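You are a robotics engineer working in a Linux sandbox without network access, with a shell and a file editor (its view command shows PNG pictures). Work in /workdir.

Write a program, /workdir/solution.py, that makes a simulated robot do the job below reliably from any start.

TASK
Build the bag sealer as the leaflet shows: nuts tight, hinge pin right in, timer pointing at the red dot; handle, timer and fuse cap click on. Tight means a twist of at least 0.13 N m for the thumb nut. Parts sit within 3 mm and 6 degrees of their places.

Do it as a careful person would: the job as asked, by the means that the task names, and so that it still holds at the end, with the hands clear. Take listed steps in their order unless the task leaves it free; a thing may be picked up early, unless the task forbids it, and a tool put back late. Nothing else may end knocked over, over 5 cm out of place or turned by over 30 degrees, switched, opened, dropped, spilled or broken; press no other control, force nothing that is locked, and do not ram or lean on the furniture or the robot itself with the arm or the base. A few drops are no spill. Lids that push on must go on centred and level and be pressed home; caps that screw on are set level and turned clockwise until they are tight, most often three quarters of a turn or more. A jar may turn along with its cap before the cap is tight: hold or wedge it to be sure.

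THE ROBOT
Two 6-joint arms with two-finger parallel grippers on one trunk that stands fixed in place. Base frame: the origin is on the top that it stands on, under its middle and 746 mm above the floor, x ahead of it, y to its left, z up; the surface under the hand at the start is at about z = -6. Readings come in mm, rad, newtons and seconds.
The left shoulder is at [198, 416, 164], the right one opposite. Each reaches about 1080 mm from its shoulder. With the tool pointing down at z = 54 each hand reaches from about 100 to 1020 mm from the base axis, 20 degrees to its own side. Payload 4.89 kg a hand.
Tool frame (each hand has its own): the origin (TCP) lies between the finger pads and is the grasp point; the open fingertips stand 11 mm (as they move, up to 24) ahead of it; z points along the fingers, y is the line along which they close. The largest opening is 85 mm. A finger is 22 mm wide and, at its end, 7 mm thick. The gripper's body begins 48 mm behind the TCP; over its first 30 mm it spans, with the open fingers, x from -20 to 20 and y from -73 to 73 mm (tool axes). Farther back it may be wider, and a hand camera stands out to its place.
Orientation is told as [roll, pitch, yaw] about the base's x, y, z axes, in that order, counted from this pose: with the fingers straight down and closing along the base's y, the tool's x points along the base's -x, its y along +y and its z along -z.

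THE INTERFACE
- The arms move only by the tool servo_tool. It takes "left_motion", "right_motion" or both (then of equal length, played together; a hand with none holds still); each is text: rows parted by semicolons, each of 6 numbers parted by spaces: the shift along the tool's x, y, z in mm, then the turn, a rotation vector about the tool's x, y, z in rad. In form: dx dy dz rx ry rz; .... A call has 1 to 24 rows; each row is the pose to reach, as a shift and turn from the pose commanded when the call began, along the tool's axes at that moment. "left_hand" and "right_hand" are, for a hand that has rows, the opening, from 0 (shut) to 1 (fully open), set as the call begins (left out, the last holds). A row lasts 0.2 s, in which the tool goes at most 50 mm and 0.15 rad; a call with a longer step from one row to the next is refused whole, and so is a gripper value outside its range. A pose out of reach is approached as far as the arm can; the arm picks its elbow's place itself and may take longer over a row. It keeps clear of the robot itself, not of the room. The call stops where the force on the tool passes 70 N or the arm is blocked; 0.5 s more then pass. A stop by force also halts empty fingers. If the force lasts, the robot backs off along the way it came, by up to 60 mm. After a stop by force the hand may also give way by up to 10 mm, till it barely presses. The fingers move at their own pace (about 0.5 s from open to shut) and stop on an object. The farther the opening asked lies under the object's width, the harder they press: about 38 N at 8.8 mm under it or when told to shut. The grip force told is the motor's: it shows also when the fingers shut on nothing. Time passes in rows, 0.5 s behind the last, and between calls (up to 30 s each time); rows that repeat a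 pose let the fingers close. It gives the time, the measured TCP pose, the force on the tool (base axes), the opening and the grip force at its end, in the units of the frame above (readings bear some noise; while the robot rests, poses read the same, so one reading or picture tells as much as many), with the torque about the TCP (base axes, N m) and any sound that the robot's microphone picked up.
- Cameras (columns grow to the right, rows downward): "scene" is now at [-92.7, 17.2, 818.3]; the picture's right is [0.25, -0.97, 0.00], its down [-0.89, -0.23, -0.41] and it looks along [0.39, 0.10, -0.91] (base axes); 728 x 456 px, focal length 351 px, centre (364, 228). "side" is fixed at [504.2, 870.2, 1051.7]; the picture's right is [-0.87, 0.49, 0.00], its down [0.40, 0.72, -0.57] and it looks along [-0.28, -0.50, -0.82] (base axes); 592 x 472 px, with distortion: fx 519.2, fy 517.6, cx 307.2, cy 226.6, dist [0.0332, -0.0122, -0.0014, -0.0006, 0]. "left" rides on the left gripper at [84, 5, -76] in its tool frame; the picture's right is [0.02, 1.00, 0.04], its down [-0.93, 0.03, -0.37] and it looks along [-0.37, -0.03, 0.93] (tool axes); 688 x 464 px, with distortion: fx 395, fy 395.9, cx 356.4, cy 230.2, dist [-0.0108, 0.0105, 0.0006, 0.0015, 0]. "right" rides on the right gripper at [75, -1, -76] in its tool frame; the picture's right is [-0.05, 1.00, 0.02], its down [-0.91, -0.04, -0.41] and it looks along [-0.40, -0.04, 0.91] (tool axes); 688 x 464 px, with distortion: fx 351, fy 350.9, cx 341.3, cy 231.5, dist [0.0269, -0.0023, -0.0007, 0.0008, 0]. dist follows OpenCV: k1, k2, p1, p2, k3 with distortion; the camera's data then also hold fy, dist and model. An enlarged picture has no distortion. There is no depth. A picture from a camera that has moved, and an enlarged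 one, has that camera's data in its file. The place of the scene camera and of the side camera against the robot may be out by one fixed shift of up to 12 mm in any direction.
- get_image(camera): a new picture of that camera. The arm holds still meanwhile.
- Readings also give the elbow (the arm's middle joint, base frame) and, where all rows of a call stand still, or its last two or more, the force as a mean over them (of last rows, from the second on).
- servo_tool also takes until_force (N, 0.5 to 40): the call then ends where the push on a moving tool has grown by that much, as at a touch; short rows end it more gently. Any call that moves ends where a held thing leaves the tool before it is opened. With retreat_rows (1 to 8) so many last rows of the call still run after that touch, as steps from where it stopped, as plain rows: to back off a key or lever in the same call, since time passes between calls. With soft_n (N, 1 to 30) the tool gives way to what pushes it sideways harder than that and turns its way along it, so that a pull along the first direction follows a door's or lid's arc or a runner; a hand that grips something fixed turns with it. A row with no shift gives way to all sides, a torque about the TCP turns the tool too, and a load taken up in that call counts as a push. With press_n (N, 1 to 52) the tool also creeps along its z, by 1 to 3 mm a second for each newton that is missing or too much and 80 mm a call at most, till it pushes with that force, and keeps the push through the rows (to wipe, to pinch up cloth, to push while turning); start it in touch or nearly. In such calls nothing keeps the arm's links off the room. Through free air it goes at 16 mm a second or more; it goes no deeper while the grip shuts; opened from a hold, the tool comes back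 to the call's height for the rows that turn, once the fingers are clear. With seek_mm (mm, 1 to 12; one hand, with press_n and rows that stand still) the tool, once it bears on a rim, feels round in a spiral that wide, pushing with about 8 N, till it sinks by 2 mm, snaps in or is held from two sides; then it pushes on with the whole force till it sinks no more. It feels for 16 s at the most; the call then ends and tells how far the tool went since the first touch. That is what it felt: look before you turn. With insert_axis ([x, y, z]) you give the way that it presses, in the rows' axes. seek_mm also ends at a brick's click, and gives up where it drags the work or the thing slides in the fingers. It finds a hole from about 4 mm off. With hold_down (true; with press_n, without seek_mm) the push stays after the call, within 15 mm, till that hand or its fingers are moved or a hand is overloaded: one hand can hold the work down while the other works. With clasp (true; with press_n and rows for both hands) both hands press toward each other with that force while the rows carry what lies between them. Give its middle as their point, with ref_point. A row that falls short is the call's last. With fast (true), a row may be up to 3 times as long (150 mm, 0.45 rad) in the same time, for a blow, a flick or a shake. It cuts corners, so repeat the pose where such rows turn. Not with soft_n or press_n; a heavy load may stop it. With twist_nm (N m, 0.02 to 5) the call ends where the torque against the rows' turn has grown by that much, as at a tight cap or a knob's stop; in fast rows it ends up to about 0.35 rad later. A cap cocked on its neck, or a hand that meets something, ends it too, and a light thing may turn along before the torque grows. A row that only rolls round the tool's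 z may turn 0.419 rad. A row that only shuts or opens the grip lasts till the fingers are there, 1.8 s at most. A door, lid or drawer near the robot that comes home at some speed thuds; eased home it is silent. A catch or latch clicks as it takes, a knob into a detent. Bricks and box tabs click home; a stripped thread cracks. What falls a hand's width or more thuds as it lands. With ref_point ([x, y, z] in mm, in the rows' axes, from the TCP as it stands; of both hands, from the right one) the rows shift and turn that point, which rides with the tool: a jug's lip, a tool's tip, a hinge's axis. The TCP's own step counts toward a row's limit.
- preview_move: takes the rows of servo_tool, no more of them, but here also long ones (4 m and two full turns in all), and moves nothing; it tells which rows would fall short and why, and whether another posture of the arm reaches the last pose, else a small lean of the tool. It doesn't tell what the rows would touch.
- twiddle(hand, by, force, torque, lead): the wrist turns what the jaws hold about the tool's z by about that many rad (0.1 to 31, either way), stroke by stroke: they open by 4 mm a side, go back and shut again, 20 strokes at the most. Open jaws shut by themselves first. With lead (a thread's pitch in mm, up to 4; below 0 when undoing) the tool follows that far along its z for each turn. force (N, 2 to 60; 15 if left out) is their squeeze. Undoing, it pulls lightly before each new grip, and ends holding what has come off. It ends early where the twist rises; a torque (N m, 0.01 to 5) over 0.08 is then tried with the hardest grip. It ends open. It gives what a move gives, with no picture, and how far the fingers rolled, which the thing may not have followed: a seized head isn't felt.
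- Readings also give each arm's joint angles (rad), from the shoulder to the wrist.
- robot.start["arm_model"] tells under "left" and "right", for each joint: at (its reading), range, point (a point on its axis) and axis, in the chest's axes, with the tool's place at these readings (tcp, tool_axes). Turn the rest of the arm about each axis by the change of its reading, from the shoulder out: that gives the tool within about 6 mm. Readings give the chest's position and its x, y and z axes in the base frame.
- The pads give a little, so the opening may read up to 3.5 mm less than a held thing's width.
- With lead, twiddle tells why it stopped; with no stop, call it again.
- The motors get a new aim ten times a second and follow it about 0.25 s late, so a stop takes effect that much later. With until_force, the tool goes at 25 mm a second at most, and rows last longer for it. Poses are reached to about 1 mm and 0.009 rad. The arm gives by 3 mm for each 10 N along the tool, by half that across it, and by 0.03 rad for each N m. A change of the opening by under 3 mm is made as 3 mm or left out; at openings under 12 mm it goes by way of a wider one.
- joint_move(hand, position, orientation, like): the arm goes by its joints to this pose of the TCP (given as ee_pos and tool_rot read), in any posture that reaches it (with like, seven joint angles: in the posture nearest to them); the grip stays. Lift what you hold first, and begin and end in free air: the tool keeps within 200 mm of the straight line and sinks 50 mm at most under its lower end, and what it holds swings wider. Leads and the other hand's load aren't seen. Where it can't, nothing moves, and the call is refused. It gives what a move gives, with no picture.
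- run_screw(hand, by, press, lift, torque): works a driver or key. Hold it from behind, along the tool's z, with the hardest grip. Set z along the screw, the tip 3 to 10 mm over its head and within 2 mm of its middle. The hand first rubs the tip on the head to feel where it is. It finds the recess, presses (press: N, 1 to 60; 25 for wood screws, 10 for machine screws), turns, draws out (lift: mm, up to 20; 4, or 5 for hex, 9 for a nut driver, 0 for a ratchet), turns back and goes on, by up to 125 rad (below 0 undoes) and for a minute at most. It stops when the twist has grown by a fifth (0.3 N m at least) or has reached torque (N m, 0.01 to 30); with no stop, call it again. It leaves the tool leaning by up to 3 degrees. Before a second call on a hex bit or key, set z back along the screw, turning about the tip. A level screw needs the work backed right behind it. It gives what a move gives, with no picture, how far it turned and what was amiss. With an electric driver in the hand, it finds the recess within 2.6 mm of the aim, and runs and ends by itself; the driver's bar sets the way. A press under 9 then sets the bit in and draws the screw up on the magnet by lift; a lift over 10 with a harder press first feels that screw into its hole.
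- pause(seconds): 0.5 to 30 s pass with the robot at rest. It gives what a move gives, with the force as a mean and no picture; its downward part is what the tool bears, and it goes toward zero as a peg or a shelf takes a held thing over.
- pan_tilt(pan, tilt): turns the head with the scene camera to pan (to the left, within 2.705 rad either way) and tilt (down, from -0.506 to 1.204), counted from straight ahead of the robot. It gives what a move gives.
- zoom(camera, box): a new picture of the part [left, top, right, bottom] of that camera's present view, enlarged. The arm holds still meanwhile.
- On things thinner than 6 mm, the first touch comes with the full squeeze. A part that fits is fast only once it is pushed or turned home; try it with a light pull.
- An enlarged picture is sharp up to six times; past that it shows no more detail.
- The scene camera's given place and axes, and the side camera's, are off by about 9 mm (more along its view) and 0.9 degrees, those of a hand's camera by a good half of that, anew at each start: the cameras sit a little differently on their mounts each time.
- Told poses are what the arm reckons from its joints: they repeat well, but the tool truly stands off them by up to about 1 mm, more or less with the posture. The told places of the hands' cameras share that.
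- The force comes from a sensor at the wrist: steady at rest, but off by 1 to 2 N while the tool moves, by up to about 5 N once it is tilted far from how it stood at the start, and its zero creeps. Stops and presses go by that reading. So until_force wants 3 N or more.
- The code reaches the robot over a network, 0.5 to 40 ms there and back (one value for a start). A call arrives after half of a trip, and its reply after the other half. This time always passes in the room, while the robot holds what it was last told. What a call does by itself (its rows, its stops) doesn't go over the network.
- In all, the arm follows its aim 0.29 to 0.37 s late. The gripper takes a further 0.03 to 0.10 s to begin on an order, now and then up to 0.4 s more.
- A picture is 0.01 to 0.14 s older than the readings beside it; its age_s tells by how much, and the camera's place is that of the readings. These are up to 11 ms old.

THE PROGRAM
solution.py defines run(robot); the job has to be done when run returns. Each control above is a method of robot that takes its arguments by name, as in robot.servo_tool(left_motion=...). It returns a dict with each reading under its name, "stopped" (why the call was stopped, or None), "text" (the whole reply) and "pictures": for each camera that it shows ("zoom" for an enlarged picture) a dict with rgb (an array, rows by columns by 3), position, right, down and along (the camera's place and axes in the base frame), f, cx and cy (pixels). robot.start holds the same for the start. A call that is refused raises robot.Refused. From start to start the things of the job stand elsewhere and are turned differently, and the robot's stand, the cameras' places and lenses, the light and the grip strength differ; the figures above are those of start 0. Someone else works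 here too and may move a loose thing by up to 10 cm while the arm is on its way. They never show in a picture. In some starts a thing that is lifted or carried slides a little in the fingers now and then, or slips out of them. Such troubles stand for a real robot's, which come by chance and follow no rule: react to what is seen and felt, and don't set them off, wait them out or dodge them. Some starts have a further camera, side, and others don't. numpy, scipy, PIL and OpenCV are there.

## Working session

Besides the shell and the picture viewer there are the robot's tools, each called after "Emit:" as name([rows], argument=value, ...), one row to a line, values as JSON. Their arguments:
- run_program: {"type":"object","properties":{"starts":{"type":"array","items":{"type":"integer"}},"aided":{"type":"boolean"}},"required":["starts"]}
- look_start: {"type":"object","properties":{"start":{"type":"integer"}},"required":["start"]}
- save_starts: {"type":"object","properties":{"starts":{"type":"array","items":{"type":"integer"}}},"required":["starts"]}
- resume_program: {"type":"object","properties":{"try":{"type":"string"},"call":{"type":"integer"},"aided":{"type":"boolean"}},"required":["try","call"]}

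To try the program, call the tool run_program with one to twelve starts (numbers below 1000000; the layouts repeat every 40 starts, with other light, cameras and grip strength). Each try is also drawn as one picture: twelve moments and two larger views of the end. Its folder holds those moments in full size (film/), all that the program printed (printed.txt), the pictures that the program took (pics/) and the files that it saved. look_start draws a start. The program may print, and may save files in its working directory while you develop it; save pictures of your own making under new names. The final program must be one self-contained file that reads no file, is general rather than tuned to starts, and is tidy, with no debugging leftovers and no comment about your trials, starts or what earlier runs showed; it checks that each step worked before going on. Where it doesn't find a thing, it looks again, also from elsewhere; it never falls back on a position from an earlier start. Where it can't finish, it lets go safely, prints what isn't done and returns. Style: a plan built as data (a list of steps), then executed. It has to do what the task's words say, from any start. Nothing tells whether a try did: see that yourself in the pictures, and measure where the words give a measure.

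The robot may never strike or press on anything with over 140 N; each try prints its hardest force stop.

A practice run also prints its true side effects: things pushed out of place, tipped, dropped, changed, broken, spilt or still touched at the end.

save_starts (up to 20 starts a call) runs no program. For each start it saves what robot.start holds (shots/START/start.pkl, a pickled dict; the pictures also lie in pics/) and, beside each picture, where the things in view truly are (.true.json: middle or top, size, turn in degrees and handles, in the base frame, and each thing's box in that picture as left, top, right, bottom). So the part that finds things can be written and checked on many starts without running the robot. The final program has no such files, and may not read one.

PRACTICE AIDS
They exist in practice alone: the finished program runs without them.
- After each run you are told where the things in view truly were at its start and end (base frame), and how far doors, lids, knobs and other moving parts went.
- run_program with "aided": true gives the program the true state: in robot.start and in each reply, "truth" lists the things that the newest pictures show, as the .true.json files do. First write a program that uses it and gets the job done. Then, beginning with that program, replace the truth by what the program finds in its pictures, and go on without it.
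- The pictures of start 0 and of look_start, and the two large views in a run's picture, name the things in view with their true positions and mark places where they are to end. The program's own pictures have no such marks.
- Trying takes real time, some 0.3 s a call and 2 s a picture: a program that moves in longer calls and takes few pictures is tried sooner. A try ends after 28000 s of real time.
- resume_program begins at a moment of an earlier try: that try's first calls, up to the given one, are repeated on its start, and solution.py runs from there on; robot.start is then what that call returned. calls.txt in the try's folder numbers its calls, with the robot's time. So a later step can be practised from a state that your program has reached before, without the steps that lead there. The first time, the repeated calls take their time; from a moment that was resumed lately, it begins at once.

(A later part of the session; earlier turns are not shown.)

Emit:
run_program(starts=[589], aided=false)

```text
start 589: the program ran to its end; ended at 1977 s after 963 calls; force stops 0; side effects: none; picture: runs/040_start589/film.png
truly, at the start (base frame, mm): sealer body middle [246.0, -71.0, 49.0], turned -140.0 degrees; insulating bar middle [346.0, -309.0, 22.0], turned -163.0 degrees; heating strip middle [290.0, 132.0, 19.0], turned 18.0 degrees; non-stick cover middle [360.0, -383.0, 18.0], turned 25.0 degrees; clamp strip middle [275.0, 217.0, 19.0], turned 10.0 degrees; clamp strip middle [280.0, 173.0, 19.0], turned -163.0 degrees; ceramic fuse middle [273.0, 254.0, 24.0], turned -159.0 degrees; pressure arm middle [444.0, -473.0, 29.0], turned -3.0 degrees; hinge pin middle [394.0, 274.0, 15.0], turned -79.0 degrees; thumb nut middle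 [161.0, 192.0, 14.0], turned 5.0 degrees; thumb nut middle [189.0, 257.0, 14.0], turned 75.0 degrees; fuse cap middle [409.0, 198.0, 20.0], turned -15.0 degrees; timer knob middle [279.0, 384.0, 9.0], turned 90.0 degrees; arm handle middle [406.0, 317.0, 24.0], turned -123.0 degrees; leaflet middle [607.0, -33.0, 133.0], turned -79.0 degrees; small parts board middle [283.0, 228.0, 9.0], turned -79.0 degrees
truly, at the end (base frame, mm): sealer body middle [246.0, -71.0, 49.0], turned -139.0 degrees; insulating bar middle [276.0, -70.0, 54.0], turned -140.0 degrees; heating strip middle [276.0, -70.0, 62.0], turned 41.0 degrees; non-stick cover middle [276.0, -70.0, 59.0], turned 41.0 degrees; clamp strip middle [292.0, -88.0, 60.0], turned -139.0 degrees; clamp strip middle [260.0, -52.0, 60.0], turned 41.0 degrees; ceramic fuse middle [311.0, 40.0, 71.0], turned -126.0 degrees; pressure arm middle [262.0, -83.0, 84.0], turned -140.0 degrees; hinge pin middle [165.0, -159.0, 83.0], turned -140.0 degrees; thumb nut middle [311.0, -9.0, 68.0], turned 5.0 degrees; thumb nut middle [342.0, -45.0, 68.0], turned 129.0 degrees; thumb nut middle [241.0, -132.0, 68.0], turned 105.0 degrees; thumb nut middle [210.0, -96.0, 68.0], turned -173.0 degrees; fuse cap middle [311.0, 40.0, 78.0], turned -16.0 degrees; timer knob middle [239.0, -28.0, 65.0], turned -139.0 degrees; arm handle middle [343.0, -15.0, 109.0], turned -93.0 degrees
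The bag sealer is built.
```

```bash
cd /workdir; cp old/final_e.py solution.py; cmp solution.py runs/039_start589/solution.py && echo restored; R=$(ls -d runs/*_start589 | tail -1); echo $R; grep -n "PRESS\|=======" $R/log.txt | cut -c1-120; grep -n "stopped" $R/log.txt | grep -v "changed by as\|twist" | cut -c1-330
```

```text
restored
runs/040_start589
228:======= 0 insulating bar t 206.1 call 143 real 286
288:======= 1 heating strip t 249.3 call 187 real 338
347:======= 2 non-stick cover t 302.7 call 230 real 397
416:PRESS 10 0.084 0
425:PRESS 10 0.084 0
441:======= 3 clamp strip t 378.9 call 302 real 519
506:======= 4 clamp strip t 433.4 call 350 real 580
571:======= 5 thumb nut t 480.5 call 399 real 640
652:======= 6 thumb nut t 711.3 call 452 real 1020
731:======= 7 thumb nut t 943.9 call 504 real 1459
832:======= 8 thumb nut t 1227.2 call 579 real 1985
921:======= 9 ceramic fuse t 1518.6 call 640 real 2536
990:PRESS 36 0.021 0
992:======= 10 fuse cap t 1581.9 call 693 real 2651
1055:PRESS 60 -0.69 1
1067:======= 11 timer knob t 1658.1 call 746 real 2761
1129:PRESS 60 0.86 1
1141:======= 12 pressure arm t 1739.9 call 799 real 2868
1212:======= 13 hinge pin t 1815.2 call 850 real 2946
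1282:======= 14 arm handle t 1888.3 call 900 real 3044
1353:PRESS 60 0.422 1
```

```bash
cd /workdir; cmp solution.py runs/039_start579/solution.py && echo "identical to the version tried on 579-590"; python3 -m py_compile solution.py && echo compiles; grep -n -i -E "# DEV|pickle|[^_.a-z]open\(|truth|imwrite|[^.a-z]log\(" solution.py; grep -n "^import\|^from" solution.py; grep -o "F=\[[^]]*\]" runs/040_start589/log.txt | tr -d 'F=[]' | awk -F, '{m=sqrt($1*$1+$2*$2+$3*$3); if(m>x)x=m} END{print "largest force in the repeat:",x}'
```

```text
identical to the version tried on 579-590
compiles
7:import itertools
8:from contextlib import suppress
9:from dataclasses import dataclass, field
10:from functools import cached_property, lru_cache, partial
12:import cv2
13:import numpy as np
14:from scipy import ndimage
15:from scipy.optimize import least_squares
16:from scipy.spatial import ConvexHull
17:from scipy.spatial.transform import Rotation
largest force in the repeat: 25.0158
```

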